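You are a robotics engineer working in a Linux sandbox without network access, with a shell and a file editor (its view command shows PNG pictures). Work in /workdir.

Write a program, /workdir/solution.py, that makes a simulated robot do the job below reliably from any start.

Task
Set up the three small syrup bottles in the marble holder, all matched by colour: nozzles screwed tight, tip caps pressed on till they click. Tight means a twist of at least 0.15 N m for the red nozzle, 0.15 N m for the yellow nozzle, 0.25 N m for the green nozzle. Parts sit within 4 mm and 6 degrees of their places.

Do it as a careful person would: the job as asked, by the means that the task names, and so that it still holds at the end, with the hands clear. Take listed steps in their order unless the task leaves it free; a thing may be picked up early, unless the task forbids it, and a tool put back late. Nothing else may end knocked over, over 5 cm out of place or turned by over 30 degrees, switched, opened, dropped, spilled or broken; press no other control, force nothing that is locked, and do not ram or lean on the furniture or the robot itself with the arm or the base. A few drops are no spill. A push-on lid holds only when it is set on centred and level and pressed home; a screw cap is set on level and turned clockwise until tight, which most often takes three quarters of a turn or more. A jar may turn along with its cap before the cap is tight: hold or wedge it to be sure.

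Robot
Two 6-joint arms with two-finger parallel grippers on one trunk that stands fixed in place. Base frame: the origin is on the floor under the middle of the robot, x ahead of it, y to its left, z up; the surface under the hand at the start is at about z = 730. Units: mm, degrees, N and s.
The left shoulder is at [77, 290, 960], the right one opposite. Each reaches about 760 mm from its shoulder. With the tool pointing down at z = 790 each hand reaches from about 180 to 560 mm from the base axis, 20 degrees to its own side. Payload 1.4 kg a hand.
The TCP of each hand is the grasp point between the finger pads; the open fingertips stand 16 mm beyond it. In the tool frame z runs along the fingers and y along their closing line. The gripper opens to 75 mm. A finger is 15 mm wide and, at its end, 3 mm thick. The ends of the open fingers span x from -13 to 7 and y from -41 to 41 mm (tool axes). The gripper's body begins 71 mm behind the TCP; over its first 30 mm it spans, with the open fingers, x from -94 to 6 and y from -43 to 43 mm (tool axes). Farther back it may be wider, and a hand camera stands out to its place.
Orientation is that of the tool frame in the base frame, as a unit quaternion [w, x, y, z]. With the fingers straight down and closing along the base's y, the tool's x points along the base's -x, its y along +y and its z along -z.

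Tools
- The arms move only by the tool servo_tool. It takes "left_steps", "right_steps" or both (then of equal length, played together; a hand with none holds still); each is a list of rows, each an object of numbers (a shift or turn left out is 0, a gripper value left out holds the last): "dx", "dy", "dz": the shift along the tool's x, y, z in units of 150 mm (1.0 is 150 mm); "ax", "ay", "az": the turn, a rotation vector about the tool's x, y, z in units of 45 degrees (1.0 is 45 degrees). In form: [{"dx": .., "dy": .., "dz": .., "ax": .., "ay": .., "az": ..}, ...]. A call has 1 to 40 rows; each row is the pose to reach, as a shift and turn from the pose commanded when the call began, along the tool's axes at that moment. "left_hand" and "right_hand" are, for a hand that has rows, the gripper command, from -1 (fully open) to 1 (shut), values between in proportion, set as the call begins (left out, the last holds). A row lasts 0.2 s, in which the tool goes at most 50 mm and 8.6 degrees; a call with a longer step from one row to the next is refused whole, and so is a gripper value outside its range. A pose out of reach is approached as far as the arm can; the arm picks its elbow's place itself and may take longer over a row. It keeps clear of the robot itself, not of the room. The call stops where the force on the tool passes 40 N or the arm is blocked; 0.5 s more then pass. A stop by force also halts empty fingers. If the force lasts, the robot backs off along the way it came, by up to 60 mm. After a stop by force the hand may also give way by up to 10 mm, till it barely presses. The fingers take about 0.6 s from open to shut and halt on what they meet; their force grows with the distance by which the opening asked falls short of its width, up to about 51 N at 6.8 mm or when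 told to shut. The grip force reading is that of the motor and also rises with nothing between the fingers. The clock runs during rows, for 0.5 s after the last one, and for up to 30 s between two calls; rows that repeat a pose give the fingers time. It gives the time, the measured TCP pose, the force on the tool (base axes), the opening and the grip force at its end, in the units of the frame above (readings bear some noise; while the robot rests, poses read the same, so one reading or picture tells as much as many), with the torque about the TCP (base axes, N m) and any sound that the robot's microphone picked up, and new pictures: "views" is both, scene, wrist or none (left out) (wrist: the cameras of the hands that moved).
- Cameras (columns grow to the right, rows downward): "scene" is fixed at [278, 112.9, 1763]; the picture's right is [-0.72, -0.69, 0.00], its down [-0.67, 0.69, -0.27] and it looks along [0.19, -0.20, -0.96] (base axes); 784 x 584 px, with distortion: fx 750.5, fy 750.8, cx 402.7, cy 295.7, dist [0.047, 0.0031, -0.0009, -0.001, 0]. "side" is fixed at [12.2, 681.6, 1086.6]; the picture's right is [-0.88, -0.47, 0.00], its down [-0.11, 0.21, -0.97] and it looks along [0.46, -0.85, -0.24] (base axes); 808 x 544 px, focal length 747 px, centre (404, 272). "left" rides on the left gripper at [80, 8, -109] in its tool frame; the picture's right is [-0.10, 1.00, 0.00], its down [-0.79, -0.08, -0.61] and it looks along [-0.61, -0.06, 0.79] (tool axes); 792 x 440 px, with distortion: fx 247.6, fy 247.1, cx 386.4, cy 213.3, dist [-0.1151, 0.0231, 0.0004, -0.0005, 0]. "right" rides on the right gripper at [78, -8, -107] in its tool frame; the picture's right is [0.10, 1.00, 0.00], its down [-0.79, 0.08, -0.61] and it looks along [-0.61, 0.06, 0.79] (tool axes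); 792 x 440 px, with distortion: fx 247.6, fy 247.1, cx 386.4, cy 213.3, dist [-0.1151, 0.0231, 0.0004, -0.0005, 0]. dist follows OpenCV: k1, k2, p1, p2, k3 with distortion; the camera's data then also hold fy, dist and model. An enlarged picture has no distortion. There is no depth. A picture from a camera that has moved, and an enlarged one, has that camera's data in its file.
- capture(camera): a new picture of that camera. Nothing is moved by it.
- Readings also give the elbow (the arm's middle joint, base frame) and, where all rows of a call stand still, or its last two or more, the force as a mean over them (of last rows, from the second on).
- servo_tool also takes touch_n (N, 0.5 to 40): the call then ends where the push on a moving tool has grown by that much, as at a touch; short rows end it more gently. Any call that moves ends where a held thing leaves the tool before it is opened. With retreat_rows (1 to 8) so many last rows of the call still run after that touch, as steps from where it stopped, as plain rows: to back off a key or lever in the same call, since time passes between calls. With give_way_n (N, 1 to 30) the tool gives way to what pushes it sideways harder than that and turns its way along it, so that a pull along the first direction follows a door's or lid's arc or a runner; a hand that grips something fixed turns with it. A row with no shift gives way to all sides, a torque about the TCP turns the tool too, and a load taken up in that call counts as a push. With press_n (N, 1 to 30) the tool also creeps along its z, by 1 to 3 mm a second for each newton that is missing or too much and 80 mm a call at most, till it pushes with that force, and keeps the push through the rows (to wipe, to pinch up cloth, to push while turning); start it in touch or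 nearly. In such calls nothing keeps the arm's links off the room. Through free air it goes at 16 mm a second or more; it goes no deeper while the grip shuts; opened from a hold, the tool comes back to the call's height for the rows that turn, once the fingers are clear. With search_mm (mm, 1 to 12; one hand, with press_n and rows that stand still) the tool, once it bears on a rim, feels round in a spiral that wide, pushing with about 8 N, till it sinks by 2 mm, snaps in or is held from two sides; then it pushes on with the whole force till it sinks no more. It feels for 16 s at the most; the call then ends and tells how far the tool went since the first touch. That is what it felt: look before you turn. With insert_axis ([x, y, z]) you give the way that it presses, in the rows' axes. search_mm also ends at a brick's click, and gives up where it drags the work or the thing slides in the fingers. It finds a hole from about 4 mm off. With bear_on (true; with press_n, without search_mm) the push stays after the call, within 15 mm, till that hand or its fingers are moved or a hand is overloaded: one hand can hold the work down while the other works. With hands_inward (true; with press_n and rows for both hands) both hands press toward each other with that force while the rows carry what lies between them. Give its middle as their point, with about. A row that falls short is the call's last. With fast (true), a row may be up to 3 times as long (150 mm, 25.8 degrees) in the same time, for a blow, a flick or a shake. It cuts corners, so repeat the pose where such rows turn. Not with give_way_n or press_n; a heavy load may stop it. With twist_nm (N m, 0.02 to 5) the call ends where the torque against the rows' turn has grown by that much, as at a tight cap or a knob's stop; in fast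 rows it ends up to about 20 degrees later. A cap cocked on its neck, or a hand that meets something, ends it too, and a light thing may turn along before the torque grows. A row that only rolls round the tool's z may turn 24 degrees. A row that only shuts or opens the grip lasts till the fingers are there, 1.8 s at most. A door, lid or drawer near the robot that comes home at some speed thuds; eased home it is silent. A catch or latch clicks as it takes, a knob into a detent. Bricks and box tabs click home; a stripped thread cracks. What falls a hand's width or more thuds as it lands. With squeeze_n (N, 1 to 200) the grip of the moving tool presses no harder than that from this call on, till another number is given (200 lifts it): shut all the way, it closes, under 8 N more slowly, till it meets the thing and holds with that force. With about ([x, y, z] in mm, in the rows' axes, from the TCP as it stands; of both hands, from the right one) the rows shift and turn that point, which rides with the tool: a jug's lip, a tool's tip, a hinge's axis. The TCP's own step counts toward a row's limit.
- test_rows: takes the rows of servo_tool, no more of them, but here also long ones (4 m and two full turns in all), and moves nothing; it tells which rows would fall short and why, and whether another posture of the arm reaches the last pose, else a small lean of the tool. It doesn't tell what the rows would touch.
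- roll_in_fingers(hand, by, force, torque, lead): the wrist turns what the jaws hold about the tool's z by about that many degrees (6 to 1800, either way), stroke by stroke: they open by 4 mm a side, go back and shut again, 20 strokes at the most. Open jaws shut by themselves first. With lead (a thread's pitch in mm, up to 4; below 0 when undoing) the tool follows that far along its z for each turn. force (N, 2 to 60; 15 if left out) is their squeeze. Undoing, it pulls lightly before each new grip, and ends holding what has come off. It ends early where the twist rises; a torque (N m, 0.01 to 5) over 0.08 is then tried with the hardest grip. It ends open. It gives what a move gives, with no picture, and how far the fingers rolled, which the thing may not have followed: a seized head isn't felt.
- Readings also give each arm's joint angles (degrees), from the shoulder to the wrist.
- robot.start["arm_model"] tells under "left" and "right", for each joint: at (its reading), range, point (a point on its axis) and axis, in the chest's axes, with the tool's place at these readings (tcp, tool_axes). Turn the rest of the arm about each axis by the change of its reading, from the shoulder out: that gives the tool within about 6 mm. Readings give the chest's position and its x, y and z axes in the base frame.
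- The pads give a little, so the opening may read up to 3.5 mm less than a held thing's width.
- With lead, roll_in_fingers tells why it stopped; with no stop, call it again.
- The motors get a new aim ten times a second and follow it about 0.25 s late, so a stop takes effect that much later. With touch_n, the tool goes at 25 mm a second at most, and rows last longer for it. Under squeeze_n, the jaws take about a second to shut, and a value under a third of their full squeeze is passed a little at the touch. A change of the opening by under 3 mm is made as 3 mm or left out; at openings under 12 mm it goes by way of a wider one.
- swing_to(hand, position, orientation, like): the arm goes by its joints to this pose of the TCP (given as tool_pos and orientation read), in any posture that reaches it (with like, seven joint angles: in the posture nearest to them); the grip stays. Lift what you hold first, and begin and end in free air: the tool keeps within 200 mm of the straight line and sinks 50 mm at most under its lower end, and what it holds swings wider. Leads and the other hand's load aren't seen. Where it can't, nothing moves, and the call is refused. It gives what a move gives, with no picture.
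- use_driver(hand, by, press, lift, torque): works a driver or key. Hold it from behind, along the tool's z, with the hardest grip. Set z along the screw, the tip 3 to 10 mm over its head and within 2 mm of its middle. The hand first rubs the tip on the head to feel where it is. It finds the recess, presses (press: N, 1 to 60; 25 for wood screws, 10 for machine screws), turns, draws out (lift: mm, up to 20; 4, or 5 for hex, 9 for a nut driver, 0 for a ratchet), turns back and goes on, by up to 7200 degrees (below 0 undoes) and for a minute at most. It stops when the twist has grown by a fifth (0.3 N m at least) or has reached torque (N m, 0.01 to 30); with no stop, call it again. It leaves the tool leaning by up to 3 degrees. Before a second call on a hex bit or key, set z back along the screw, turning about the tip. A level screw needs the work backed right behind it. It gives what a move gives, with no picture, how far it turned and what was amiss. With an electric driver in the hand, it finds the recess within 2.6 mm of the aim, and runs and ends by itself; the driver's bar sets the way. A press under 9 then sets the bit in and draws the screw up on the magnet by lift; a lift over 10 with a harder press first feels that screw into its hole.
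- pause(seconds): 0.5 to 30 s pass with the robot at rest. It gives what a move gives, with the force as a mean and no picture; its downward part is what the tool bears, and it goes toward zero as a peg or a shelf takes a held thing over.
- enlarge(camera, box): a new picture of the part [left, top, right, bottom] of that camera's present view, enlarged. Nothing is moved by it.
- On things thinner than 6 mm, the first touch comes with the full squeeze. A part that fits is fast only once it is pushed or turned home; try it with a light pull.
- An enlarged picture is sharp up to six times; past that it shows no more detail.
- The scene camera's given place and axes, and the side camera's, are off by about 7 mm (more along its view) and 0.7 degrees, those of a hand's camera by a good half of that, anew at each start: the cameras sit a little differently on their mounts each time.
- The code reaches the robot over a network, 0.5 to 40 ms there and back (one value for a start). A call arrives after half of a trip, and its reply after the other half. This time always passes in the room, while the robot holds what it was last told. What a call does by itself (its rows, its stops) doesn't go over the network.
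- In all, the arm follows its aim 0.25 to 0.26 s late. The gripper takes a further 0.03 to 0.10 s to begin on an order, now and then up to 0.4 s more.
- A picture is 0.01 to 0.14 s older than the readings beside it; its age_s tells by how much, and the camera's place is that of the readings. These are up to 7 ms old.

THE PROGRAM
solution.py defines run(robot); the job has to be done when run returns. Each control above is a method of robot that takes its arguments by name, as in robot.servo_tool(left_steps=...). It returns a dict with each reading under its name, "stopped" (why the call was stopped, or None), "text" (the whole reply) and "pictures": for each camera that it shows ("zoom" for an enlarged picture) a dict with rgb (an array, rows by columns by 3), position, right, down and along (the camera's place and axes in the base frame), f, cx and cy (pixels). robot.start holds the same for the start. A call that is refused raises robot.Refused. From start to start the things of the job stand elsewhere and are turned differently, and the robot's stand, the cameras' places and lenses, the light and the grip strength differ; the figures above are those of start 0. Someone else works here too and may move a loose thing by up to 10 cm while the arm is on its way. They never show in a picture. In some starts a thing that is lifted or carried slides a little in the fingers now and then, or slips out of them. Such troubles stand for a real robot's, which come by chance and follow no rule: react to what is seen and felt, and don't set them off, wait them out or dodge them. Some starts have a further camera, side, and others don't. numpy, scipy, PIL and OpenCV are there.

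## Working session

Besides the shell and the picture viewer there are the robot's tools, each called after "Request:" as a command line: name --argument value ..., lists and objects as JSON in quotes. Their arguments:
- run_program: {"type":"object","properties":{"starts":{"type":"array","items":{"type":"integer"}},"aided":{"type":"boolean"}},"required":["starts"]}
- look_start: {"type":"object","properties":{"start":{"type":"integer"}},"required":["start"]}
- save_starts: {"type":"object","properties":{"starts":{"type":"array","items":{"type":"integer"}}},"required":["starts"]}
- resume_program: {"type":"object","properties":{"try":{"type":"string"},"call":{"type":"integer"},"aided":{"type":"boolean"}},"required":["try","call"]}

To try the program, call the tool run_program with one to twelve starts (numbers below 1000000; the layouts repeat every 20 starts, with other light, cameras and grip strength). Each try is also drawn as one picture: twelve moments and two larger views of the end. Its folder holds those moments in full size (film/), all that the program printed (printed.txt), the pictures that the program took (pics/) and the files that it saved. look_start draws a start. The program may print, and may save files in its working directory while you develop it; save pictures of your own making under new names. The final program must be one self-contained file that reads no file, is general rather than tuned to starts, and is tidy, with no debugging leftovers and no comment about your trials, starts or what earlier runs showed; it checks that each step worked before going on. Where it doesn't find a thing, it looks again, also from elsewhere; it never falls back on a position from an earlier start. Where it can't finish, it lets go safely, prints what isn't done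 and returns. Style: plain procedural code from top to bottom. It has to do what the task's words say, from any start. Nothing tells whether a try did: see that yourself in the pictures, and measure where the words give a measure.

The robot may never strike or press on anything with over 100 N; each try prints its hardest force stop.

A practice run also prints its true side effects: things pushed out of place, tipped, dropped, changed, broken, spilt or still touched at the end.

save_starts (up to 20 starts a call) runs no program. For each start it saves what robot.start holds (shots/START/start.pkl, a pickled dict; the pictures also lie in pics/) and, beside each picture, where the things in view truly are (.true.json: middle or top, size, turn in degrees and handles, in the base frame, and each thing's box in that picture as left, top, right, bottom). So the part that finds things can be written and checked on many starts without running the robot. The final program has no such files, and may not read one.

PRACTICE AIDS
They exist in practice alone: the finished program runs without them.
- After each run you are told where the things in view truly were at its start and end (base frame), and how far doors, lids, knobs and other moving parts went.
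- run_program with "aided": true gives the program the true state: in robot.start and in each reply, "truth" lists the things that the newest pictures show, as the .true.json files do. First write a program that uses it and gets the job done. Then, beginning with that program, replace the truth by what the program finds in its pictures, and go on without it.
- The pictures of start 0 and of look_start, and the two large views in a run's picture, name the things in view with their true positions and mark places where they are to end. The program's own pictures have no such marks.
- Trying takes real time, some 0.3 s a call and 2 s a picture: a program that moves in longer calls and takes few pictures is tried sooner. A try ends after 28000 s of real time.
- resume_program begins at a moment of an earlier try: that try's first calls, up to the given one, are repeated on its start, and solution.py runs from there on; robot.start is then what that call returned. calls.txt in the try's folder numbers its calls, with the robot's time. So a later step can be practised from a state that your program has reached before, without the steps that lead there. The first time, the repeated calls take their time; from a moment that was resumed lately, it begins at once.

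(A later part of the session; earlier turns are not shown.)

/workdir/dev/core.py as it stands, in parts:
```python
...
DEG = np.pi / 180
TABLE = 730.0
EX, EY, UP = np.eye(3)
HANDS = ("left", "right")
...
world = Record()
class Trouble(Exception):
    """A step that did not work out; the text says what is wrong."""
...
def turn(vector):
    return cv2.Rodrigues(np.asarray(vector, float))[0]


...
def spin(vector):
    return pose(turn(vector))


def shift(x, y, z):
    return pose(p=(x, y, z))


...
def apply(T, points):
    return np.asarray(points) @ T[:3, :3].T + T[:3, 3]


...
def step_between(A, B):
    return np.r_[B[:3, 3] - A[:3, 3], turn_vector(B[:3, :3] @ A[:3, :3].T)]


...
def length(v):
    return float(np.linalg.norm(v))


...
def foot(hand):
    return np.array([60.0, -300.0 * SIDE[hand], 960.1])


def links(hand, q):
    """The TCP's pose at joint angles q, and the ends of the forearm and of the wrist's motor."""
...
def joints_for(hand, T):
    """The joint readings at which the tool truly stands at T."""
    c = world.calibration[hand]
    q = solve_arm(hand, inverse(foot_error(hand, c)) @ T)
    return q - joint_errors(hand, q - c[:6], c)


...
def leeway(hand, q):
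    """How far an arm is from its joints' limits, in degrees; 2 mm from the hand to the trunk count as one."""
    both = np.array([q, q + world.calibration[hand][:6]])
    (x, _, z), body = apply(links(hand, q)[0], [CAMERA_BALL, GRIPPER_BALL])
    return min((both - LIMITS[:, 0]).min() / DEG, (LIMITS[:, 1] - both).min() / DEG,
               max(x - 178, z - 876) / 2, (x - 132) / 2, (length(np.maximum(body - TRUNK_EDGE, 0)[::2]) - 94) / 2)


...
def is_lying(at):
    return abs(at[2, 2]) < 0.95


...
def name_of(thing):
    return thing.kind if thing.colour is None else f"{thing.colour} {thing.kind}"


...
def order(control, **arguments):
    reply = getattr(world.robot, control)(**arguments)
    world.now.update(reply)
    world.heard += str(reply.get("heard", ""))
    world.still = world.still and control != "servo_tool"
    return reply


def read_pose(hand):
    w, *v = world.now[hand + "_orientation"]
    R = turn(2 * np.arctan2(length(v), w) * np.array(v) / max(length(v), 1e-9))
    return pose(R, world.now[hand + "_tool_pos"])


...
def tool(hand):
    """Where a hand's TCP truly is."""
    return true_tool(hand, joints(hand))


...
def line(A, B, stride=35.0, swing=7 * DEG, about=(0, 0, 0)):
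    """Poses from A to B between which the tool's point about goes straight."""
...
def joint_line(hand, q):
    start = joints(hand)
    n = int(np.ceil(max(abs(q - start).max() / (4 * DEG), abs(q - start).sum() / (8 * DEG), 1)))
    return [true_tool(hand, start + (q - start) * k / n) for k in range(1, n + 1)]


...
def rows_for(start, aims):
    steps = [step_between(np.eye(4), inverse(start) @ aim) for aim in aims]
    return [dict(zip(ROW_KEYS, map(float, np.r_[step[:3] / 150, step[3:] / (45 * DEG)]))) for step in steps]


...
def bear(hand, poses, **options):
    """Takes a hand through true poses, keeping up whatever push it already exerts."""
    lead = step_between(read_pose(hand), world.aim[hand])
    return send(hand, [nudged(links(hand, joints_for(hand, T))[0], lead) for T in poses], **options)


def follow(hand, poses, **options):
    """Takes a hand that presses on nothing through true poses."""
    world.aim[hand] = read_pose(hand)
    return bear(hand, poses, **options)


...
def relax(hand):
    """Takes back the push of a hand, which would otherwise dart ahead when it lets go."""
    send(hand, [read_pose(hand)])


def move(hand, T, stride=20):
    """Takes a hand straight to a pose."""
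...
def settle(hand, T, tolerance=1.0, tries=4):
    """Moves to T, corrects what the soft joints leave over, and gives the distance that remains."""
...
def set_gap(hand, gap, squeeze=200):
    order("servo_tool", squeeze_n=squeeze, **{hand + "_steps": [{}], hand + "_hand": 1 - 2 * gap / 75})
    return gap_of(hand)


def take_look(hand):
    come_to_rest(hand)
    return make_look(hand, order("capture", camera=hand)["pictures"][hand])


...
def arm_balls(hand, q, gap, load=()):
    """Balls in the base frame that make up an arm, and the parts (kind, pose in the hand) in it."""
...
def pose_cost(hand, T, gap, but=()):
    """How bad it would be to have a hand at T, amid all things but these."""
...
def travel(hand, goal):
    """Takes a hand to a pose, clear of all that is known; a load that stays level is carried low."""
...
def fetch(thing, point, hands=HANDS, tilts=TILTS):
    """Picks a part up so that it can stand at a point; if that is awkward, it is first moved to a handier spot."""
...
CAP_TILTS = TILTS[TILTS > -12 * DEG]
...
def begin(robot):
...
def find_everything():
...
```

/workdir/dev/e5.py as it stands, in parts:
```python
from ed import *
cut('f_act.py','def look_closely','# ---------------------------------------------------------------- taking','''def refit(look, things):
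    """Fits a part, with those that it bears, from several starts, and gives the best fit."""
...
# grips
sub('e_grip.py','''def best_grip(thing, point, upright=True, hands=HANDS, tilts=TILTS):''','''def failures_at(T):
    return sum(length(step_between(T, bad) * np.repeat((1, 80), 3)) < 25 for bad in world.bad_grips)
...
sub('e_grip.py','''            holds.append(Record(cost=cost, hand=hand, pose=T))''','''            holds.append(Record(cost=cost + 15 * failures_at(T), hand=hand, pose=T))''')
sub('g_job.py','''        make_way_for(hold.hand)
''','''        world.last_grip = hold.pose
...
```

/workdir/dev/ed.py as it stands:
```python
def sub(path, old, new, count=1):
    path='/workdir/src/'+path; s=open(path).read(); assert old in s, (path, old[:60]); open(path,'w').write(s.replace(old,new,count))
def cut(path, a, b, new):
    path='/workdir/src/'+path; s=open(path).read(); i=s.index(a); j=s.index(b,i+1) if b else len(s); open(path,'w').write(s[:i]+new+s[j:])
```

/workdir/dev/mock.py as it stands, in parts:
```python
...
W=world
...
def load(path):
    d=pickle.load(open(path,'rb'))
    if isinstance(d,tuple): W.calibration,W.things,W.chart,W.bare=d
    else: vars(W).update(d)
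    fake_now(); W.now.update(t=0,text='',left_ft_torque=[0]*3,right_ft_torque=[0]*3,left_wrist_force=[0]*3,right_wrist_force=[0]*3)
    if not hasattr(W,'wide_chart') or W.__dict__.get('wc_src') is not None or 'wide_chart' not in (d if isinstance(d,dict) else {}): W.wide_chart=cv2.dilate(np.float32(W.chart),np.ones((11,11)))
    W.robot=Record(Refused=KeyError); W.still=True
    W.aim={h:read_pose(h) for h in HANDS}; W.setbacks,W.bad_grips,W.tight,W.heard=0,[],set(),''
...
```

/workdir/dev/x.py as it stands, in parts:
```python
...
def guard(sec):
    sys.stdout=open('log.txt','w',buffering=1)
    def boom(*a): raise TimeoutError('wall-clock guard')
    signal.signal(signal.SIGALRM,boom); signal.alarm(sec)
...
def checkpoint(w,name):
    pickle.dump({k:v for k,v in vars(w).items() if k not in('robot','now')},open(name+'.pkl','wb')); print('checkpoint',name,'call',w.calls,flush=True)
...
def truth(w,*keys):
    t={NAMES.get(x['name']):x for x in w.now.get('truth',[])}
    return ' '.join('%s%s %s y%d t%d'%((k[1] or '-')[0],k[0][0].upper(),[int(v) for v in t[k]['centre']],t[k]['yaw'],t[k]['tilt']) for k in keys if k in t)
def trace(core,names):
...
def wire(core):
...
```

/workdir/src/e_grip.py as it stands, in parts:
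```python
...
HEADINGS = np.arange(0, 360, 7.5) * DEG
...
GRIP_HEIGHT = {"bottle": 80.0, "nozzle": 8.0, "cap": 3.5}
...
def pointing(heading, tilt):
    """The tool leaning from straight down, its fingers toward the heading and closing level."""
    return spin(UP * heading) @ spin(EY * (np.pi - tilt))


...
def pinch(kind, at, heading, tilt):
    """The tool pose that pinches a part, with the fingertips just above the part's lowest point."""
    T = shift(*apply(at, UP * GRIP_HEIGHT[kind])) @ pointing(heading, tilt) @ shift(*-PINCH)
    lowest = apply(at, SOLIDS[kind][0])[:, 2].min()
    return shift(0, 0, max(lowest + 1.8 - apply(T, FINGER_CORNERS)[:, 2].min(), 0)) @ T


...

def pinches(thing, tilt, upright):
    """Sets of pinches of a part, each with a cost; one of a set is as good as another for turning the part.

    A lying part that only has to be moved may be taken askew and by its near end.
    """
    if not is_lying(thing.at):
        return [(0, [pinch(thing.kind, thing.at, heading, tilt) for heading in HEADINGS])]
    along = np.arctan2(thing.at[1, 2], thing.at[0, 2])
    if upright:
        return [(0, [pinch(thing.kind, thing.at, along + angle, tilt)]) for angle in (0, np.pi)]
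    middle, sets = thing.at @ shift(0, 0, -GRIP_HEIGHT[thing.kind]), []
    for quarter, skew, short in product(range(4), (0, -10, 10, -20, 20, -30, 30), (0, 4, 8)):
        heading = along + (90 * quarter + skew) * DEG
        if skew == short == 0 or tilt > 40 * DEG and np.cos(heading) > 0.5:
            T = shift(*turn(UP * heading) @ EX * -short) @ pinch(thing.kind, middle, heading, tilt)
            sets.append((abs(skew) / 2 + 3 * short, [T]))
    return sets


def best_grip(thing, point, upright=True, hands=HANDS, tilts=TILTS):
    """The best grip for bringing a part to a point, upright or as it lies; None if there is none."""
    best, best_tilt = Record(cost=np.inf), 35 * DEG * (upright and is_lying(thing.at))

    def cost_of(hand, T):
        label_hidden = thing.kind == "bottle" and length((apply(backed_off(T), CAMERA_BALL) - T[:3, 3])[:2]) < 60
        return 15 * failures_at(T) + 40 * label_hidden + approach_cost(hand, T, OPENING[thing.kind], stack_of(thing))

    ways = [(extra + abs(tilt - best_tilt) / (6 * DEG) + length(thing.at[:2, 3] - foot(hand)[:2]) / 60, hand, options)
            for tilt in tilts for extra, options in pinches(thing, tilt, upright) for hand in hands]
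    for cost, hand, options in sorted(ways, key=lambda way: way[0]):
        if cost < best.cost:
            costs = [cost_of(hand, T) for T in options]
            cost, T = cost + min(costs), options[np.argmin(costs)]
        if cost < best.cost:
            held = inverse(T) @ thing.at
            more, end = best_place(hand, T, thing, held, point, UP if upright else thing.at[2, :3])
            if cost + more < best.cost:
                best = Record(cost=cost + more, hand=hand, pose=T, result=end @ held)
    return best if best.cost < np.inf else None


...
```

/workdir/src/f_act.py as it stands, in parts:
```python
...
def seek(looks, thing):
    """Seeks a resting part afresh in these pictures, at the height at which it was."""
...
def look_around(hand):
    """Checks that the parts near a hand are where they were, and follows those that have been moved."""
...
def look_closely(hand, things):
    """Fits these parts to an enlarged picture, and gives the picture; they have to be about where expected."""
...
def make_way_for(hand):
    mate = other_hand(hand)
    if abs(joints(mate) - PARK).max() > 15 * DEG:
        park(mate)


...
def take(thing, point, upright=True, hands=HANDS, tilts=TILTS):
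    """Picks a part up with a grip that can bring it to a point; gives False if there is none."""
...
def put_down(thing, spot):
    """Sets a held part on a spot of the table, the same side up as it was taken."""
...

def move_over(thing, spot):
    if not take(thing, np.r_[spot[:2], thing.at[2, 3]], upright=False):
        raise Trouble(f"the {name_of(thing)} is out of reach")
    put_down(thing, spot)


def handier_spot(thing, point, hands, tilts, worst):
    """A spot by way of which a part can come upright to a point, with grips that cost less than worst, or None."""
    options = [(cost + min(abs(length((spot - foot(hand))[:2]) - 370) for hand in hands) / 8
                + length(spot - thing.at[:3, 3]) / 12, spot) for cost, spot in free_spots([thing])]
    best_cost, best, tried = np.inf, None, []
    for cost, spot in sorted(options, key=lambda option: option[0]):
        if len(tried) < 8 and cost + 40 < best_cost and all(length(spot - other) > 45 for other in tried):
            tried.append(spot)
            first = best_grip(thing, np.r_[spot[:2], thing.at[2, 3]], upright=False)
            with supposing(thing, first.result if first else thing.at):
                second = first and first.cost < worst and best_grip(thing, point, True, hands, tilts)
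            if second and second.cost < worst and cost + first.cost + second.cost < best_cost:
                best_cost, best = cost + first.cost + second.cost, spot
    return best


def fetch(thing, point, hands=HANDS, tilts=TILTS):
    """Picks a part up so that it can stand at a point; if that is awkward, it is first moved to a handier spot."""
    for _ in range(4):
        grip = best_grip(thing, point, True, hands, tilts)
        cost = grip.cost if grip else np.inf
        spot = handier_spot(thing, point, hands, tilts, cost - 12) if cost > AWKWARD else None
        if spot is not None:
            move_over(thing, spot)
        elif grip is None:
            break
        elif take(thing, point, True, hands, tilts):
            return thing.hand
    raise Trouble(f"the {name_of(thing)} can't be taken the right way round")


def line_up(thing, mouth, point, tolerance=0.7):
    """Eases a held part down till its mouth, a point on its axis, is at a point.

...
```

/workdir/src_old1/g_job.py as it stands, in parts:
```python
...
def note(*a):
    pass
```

```bash
cd /workdir/dev; cat > e6.py <<'E'
from ed import *
cut('e_grip.py','def pinches(','def best_grip','''def pinches(thing, tilt, upright):
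    """Sets of pinches of a part, each with a cost; a lying part that is only to be moved may be taken askew."""
    if not is_lying(thing.at):
        return [(0, [pinch(thing.kind, thing.at, heading, tilt) for heading in HEADINGS])]
    along = np.arctan2(thing.at[1, 2], thing.at[0, 2])
    if upright:
        return [(0, [pinch(thing.kind, thing.at, along + angle, tilt)]) for angle in (0, np.pi)]
    middle = thing.at @ shift(0, 0, -GRIP_HEIGHT[thing.kind])
    return [(abs(skew), [pinch(thing.kind, middle, along + (angle + skew) * DEG, tilt)])
            for angle, skew in product((0, 90, 180, 270), (0, -12, 12, -24, 24))]


''')
cut('f_act.py','def move_over','def handier_spot','''def move_over(thing, spot):
    if take(thing, np.r_[spot[:2], thing.at[2, 3]], upright=False):
        put_down(thing, spot)


def draw_nearer(cap):
    """Lays a fingertip on a cap that is too far for a pinch, and draws it toward the arm."""
    options = []
    for hand, tilt, side in product(HANDS, DEG * np.arange(45, 70, 5), (-1, 1)):
        heading = np.arctan2(*(cap.at[:3, 3] - foot(hand))[1::-1])
        stroke = turn(UP * heading) @ EX * -55
        T = (shift(*cap.at[:3, 3] + 7 * UP - stroke / 14) @ pointing(heading, tilt)
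             @ spin(UP * side * np.pi / 2) @ shift(0, side * 3, -14))
        cost = sum(pose_cost(hand, shift(*step) @ T, 0, [cap]) for step in (30 * UP, 0 * UP, stroke / 2, stroke))
        options.append((cost + tilt / (5 * DEG), hand, T, stroke))
    cost, hand, T, stroke = min(options, key=lambda option: option[0])
    if cost == np.inf:
        raise Trouble(f"the {name_of(cap)} is out of reach")
    planned = cap.at[:3, 3].copy()
    make_way_for(hand)
    set_gap(hand, 0)
    travel(hand, shift(0, 0, 30) @ T)
    look_around(hand)
    if length(cap.at[:3, 3] - planned) < 12:
        look_closely(hand, [cap])
        T = shift(*cap.at[:3, 3] - planned) @ T
        settle(hand, shift(0, 0, 6) @ T, 1.5, 3)
        note('above', hand, cap)
        pressed = shift(0, 0, -14) @ tool(hand)
        move(hand, pressed, 4)
        note('laid on', hand, cap)
        bear(hand, line(tool(hand), shift(*stroke) @ tool(hand), 5))
        note('drawn', hand, cap)
        relax(hand)
        move(hand, shift(0, 0, 30) @ tool(hand), 10)
        seek([take_look(hand)], cap)


''')
sub('f_act.py','''        elif grip is None:
            break
''','''        elif grip is None and thing.kind == "cap":
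            draw_nearer(thing)
''')
sub('f_act.py','''    for _ in range(4):
        grip = best_grip(thing, point, True, hands, tilts)''','''    for _ in range(6):
        grip = best_grip(thing, point, True, hands, tilts)''')
sub('g_job.py','''        move_over(thing, spot)
''','''        move_over(thing, spot)
    if length((spot - thing.at[:3, 3])[:2]) > 15:
        raise Trouble(f"the {name_of(thing)} is out of reach")
''')
E
python e6.py; sh build.sh
cat > t45.py <<'E'
import mock
from mock import *
load('w3.pkl')
cap=W.things['cap','green']
for tilt,side in product(DEG*np.arange(45,70,5),(-1,1)):
    hand='right'; heading = np.arctan2(*(cap.at[:3, 3] - foot(hand))[1::-1]); stroke = turn(UP * heading) @ EX * -55
    T = (shift(*cap.at[:3, 3] + 7 * UP - stroke / 14) @ pointing(heading, tilt) @ spin(UP * side * np.pi / 2) @ shift(0, side * 3, -14))
    q=joints_for(hand,T); p,r=arm_balls(hand,q,0)
    print(round(tilt/DEG),side,(q/DEG).round(),'table %.0f'%((p[:,2]-r)[r>0].min()-TABLE),'pts %.0f'%((p[:,2]-r)[r==0].min()-TABLE),apply(T,[(0,3,14),(0,-3,14)]).round(1).tolist(),[round(pose_cost(hand, shift(*step) @ T, 0, [cap]),1) for step in (30 * UP, 0 * UP, stroke / 2, stroke)])
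E
timeout 200 python t45.py | cut -c1-200
```

```text
45 -1 [ 19.  94.  14.  31.  92. -81.] table 38 pts 13 [[739.3, -107.5, 742.6], [743.4, -106.3, 746.9]] [inf, inf, np.float64(13.3), np.float64(8.3)]
45 1 [11. 94. 14. 31. 86. 93.] table 38 pts 13 [[743.4, -106.3, 746.9], [739.3, -107.5, 742.6]] [inf, inf, np.float64(0.0), np.float64(0.0)]
50 -1 [ 19.  88.  30.  16.  93. -81.] table 30 pts 12 [[739.3, -107.5, 742.6], [743.1, -106.4, 747.2]] [np.float64(1.3), np.float64(inf), np.float64(inf), np.float64(inf)]
50 1 [11. 89. 28. 17. 86. 93.] table 30 pts 12 [[743.1, -106.4, 747.2], [739.3, -107.5, 742.6]] [np.float64(2.7), np.float64(9.4), np.float64(0.0), np.float64(0.0)]
55 -1 [ 20.  84.  43.   2.  93. -82.] table 23 pts 12 [[739.3, -107.5, 742.6], [742.7, -106.5, 747.5]] [np.float64(0.0), np.float64(inf), np.float64(inf), np.float64(inf)]
55 1 [11. 84. 42.  3. 86. 93.] table 23 pts 12 [[742.7, -106.5, 747.5], [739.3, -107.5, 742.6]] [np.float64(0.0), np.float64(0.0), np.float64(0.0), np.float64(0.0)]
60 -1 [ 20.  83.  50.  -9.  93. -82.] table 15 pts 12 [[739.3, -107.5, 742.6], [742.2, -106.7, 747.8]] [np.float64(2.2), np.float64(inf), np.float64(inf), np.float64(22.6)]
60 1 [11. 83. 49. -8. 86. 94.] table 15 pts 12 [[742.2, -106.7, 747.8], [739.3, -107.5, 742.6]] [np.float64(0.0), np.float64(0.0), np.float64(0.0), np.float64(0.0)]
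65 -1 [ 20.  83.  54. -18.  94. -82.] table 8 pts 12 [[739.3, -107.5, 742.6], [741.8, -106.8, 748.1]] [np.float64(18.0), np.float64(inf), np.float64(inf), np.float64(27.9)]
65 1 [ 11.  83.  53. -18.  85.  94.] table 8 pts 12 [[741.8, -106.8, 748.1], [739.3, -107.5, 742.6]] [np.float64(0.0), np.float64(7.5), np.float64(6.2), np.float64(6.1)]
```

```bash
cd /workdir; cat > solution.py <<'E'
import sys; sys.path.insert(0,'/workdir/dev')
from x import *
import core; wire(core)
from core import *
trace(core,['find_everything','draw_nearer','handier_spot'])
def run(robot):
    guard(900)
    begin(robot)
    far=any(t['name']=='green tip cap' and t['centre'][0]>720 for t in robot.start['truth'])
    if far:
        find_everything(); checkpoint(world,'c1')
        cap=world.things['cap','green']
        try: fetch(cap,np.array([380,0,873.]),tilts=CAP_TILTS)
        except Trouble as e: print('Setback',e)
        order('capture',camera='scene'); print('END',truth(world,('cap','green')))
        return
    follow('left',joint_line('left',DEG*np.array([-50,5,102,70,90,-30])))
    follow('right',joint_line('right',DEG*np.array([50,35,76,65,120,-60])))
    rnd=np.random.default_rng(0); out=[]; s=read_pose('right')
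    while len(out)<260:
        q=rnd.uniform(DEG*np.array([10,-10,55,-40,30,-110]),DEG*np.array([85,90,150,85,160,60]))
        T,ch=links('right',q)
        if leeway('right',q)<3 or T[2,3]<740 or T[2,3]>960 or T[0,3]<240 or length(step_between(s,T)[3:])>140*DEG: continue
        if min(ch[1:,0])>225 or min(ch[1:,0])<140 or ch[2,2]>1060: continue
        r=order('test_rows',right_steps=rows_for(s,[T])); out.append((q,r['text']))
    pickle.dump(out,open('probe.pkl','wb'))
E
```

```text
(no output)
```

Request:
run_program --starts '[3,23,43,6]' --aided true

```text
start 3: the program ran to its end; ended at 203 s after 102 calls; force stops 0; side effects: syrup green tip is still touched; picture: runs/032_start3/film.png
truly, at the start (base frame, mm): syrup holder middle [601.0, 67.0, 748.0], turned 91.0 degrees; small hibiscus syrup bottle middle [442.0, 158.0, 790.0], turned 87.0 degrees; small tea syrup bottle middle [488.0, 271.0, 790.0], turned -112.0 degrees; small mint syrup bottle middle [513.0, 167.0, 790.0], turned -4.0 degrees; red nozzle middle [501.0, -168.0, 749.0], turned 46.0 degrees; red tip cap middle [392.0, -172.0, 737.0], turned -161.0 degrees; yellow nozzle middle [493.0, 25.0, 749.0], turned -167.0 degrees; yellow tip cap middle [533.0, -81.0, 737.0], turned 39.0 degrees; green nozzle middle [474.0, -60.0, 749.0], turned -15.0 degrees; green tip cap middle [732.0, -109.0, 737.0], turned -2.0 degrees; little teapot middle [417.0, -530.0, 771.0], turned 0.0 degrees; infuser basket middle [374.0, -435.0, 757.0], turned -90.0 degrees; little teapot lid middle [477.0, -435.0, 746.0], turned -90.0 degrees; little cup middle [427.0, -355.0, 755.0], turned -90.0 degrees; timer pillar middle [434.0, 505.0, 787.0], turned -90.0 degrees; timer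 pillar middle [434.0, 435.0, 787.0], turned -90.0 degrees
truly, at the end (base frame, mm): syrup holder middle [601.0, 67.0, 748.0], turned 91.0 degrees; small hibiscus syrup bottle middle [442.0, 158.0, 790.0], turned 87.0 degrees; small tea syrup bottle middle [488.0, 271.0, 790.0], turned -112.0 degrees; small mint syrup bottle middle [513.0, 167.0, 790.0], turned -4.0 degrees; red nozzle middle [501.0, -168.0, 749.0], turned 46.0 degrees; red tip cap middle [392.0, -172.0, 737.0], turned -161.0 degrees; yellow nozzle middle [493.0, 25.0, 749.0], turned -167.0 degrees; yellow tip cap middle [533.0, -81.0, 737.0], turned 39.0 degrees; green nozzle middle [474.0, -60.0, 749.0], turned -15.0 degrees; green tip cap middle [344.0, -63.0, 739.0], turned 63.0 degrees; timer pillar middle [434.0, 435.0, 787.0], turned -90.0 degrees; thumb nut middle [362.0, 445.0, 738.0], turned -90.0 degrees; timer pillar middle [434.0, 505.0, 787.0], turned -90.0 degrees; thumb nut middle [362.0, 520.0, 738.0], turned -90.0 degrees; peg board middle [434.0, 470.0, 747.0], turned -90.0 degrees; little cup middle [427.0, -355.0, 755.0], turned -90.0 degrees

start 23: the program ran to its end; ended at 116 s after 48 calls; force stops 0; side effects: none; picture: runs/032_start23/film.png
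truly, at the start (base frame, mm): syrup holder middle [601.0, 67.0, 748.0], turned 91.0 degrees; small hibiscus syrup bottle middle [442.0, 158.0, 790.0], turned 87.0 degrees; small tea syrup bottle middle [488.0, 271.0, 790.0], turned -112.0 degrees; small mint syrup bottle middle [513.0, 167.0, 790.0], turned -4.0 degrees; red nozzle middle [501.0, -168.0, 749.0], turned 46.0 degrees; red tip cap middle [392.0, -172.0, 737.0], turned -161.0 degrees; yellow nozzle middle [493.0, 25.0, 749.0], turned -167.0 degrees; yellow tip cap middle [533.0, -81.0, 737.0], turned 39.0 degrees; green nozzle middle [474.0, -60.0, 749.0], turned -15.0 degrees; green tip cap middle [732.0, -109.0, 737.0], turned -2.0 degrees; infuser basket middle [374.0, -435.0, 757.0], turned -90.0 degrees; little teapot middle [417.0, -530.0, 771.0], turned 0.0 degrees; little cup middle [427.0, -355.0, 755.0], turned -90.0 degrees; little teapot lid middle [477.0, -435.0, 746.0], turned -90.0 degrees; timer pillar middle [434.0, 435.0, 787.0], turned -90.0 degrees; thumb nut middle [362.0, 445.0, 738.0], turned -90.0 degrees
truly, at the end (base frame, mm): syrup holder middle [601.0, 67.0, 748.0], turned 91.0 degrees; small hibiscus syrup bottle middle [442.0, 158.0, 790.0], turned 87.0 degrees; small tea syrup bottle middle [488.0, 271.0, 790.0], turned -112.0 degrees; small mint syrup bottle middle [513.0, 167.0, 790.0], turned -4.0 degrees; red nozzle middle [501.0, -168.0, 749.0], turned 46.0 degrees; red tip cap middle [392.0, -172.0, 737.0], turned -161.0 degrees; yellow nozzle middle [493.0, 25.0, 749.0], turned -167.0 degrees; yellow tip cap middle [533.0, -81.0, 737.0], turned 39.0 degrees; green nozzle middle [474.0, -60.0, 749.0], turned -15.0 degrees; green tip cap middle [764.0,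 -64.0, 737.0], turned -69.0 degrees; timer pillar middle [434.0, 435.0, 787.0], turned -90.0 degrees; thumb nut middle [362.0, 445.0, 738.0], turned -90.0 degrees; timer pillar middle [434.0, 505.0, 787.0], turned -90.0 degrees; thumb nut middle [362.0, 520.0, 738.0], turned -90.0 degrees; peg board middle [434.0, 470.0, 747.0], turned -90.0 degrees; little cup middle [427.0, -355.0, 755.0], turned -90.0 degrees

start 43: the program ran to its end; ended at 237 s after 126 calls; force stops 0; side effects: none; picture: runs/032_start43/film.png
truly, at the start (base frame, mm): syrup holder middle [601.0, 68.0, 748.0], turned 91.0 degrees; small hibiscus syrup bottle middle [442.0, 159.0, 790.0], turned 87.0 degrees; small tea syrup bottle middle [488.0, 271.0, 790.0], turned -112.0 degrees; small mint syrup bottle middle [513.0, 168.0, 790.0], turned -4.0 degrees; red nozzle middle [501.0, -168.0, 749.0], turned 46.0 degrees; red tip cap middle [392.0, -172.0, 737.0], turned -161.0 degrees; yellow nozzle middle [493.0, 26.0, 749.0], turned -167.0 degrees; yellow tip cap middle [533.0, -81.0, 737.0], turned 39.0 degrees; green nozzle middle [475.0, -60.0, 749.0], turned -15.0 degrees; green tip cap middle [732.0, -108.0, 737.0], turned -2.0 degrees; infuser basket middle [374.0, -435.0, 757.0], turned -90.0 degrees; little teapot middle [417.0, -530.0, 771.0], turned 0.0 degrees; timer pillar middle [434.0, 505.0, 787.0], turned -90.0 degrees; timer pillar middle [434.0, 435.0, 787.0], turned -90.0 degrees; thumb nut middle [362.0, 445.0, 738.0], turned -90.0 degrees; little cup middle [427.0, -355.0, 755.0], turned -90.0 degrees
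truly, at the end (base frame, mm): syrup holder middle [601.0, 68.0, 748.0], turned 91.0 degrees; small hibiscus syrup bottle middle [442.0, 159.0, 790.0], turned 87.0 degrees; small tea syrup bottle middle [488.0, 271.0, 790.0], turned -112.0 degrees; small mint syrup bottle middle [513.0, 168.0, 790.0], turned -4.0 degrees; red nozzle middle [501.0, -168.0, 749.0], turned 46.0 degrees; red tip cap middle [392.0, -172.0, 737.0], turned -161.0 degrees; yellow nozzle middle [493.0, 26.0, 749.0], turned -167.0 degrees; yellow tip cap middle [533.0, -81.0, 737.0], turned 39.0 degrees; green nozzle middle [475.0, -60.0, 749.0], turned -15.0 degrees; green tip cap middle [728.0, -106.0, 737.0], turned 92.0 degrees; timer pillar middle [434.0, 435.0, 787.0], turned -90.0 degrees; thumb nut middle [362.0, 445.0, 738.0], turned -90.0 degrees; timer pillar middle [434.0, 505.0, 787.0], turned -90.0 degrees; thumb nut middle [362.0, 520.0, 738.0], turned -90.0 degrees; peg board middle [434.0, 470.0, 747.0], turned -90.0 degrees; leaflet middle [806.0, 193.0, 863.0], turned -89.0 degrees

start 6: the program ran to its end; ended at 13 s after 262 calls; force stops 0; side effects: none; picture: runs/032_start6/film.png
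truly, at the start (base frame, mm): syrup holder middle [508.0, 10.0, 748.0], turned -10.0 degrees; small hibiscus syrup bottle middle [348.0, 212.0, 790.0], turned 154.0 degrees; small tea syrup bottle middle [456.0, 365.0, 790.0], turned -108.0 degrees; small mint syrup bottle middle [480.0, 233.0, 790.0], turned -93.0 degrees; red nozzle middle [505.0, -231.0, 749.0], turned 93.0 degrees; red tip cap middle [398.0, -135.0, 737.0], turned -170.0 degrees; yellow nozzle middle [324.0, -137.0, 749.0], turned -170.0 degrees; yellow tip cap middle [461.0, -145.0, 737.0], turned 2.0 degrees; green nozzle middle [316.0, 13.0, 749.0], turned 151.0 degrees; green tip cap middle [591.0, -127.0, 737.0], turned 169.0 degrees; timer pillar middle [384.0, 455.0, 787.0], turned -90.0 degrees; timer pillar middle [384.0, 385.0, 787.0], turned -90.0 degrees; thumb nut middle [312.0, 470.0, 738.0], turned -90.0 degrees; thumb nut middle [312.0, 395.0, 738.0], turned -90.0 degrees; peg board middle [384.0, 420.0, 747.0], turned -90.0 degrees; timer base middle [452.0, 620.0, 793.0], turned -90.0 degrees
truly, at the end (base frame, mm): syrup holder middle [508.0, 10.0, 748.0], turned -10.0 degrees; small hibiscus syrup bottle middle [348.0, 212.0, 790.0], turned 154.0 degrees; small tea syrup bottle middle [456.0, 365.0, 790.0], turned -108.0 degrees; small mint syrup bottle middle [480.0, 233.0, 790.0], turned -93.0 degrees; red nozzle middle [505.0, -231.0, 749.0], turned 93.0 degrees; red tip cap middle [398.0, -135.0, 737.0], turned -170.0 degrees; yellow nozzle middle [324.0, -137.0, 749.0], turned -170.0 degrees; yellow tip cap middle [461.0, -145.0, 737.0], turned 2.0 degrees; green nozzle middle [316.0, 13.0, 749.0], turned 151.0 degrees; green tip cap middle [591.0, -127.0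, 737.0], turned 169.0 degrees; thumb nut middle [312.0, 470.0, 738.0], turned -90.0 degrees; timer pillar middle [384.0, 455.0, 787.0], turned -90.0 degrees; thumb nut middle [312.0, 395.0, 738.0], turned -90.0 degrees; timer pillar middle [384.0, 385.0, 787.0], turned -90.0 degrees; peg board middle [384.0, 420.0, 747.0], turned -90.0 degrees; green sand glass middle [322.0, 749.0, 787.0], turned -90.0 degrees
```

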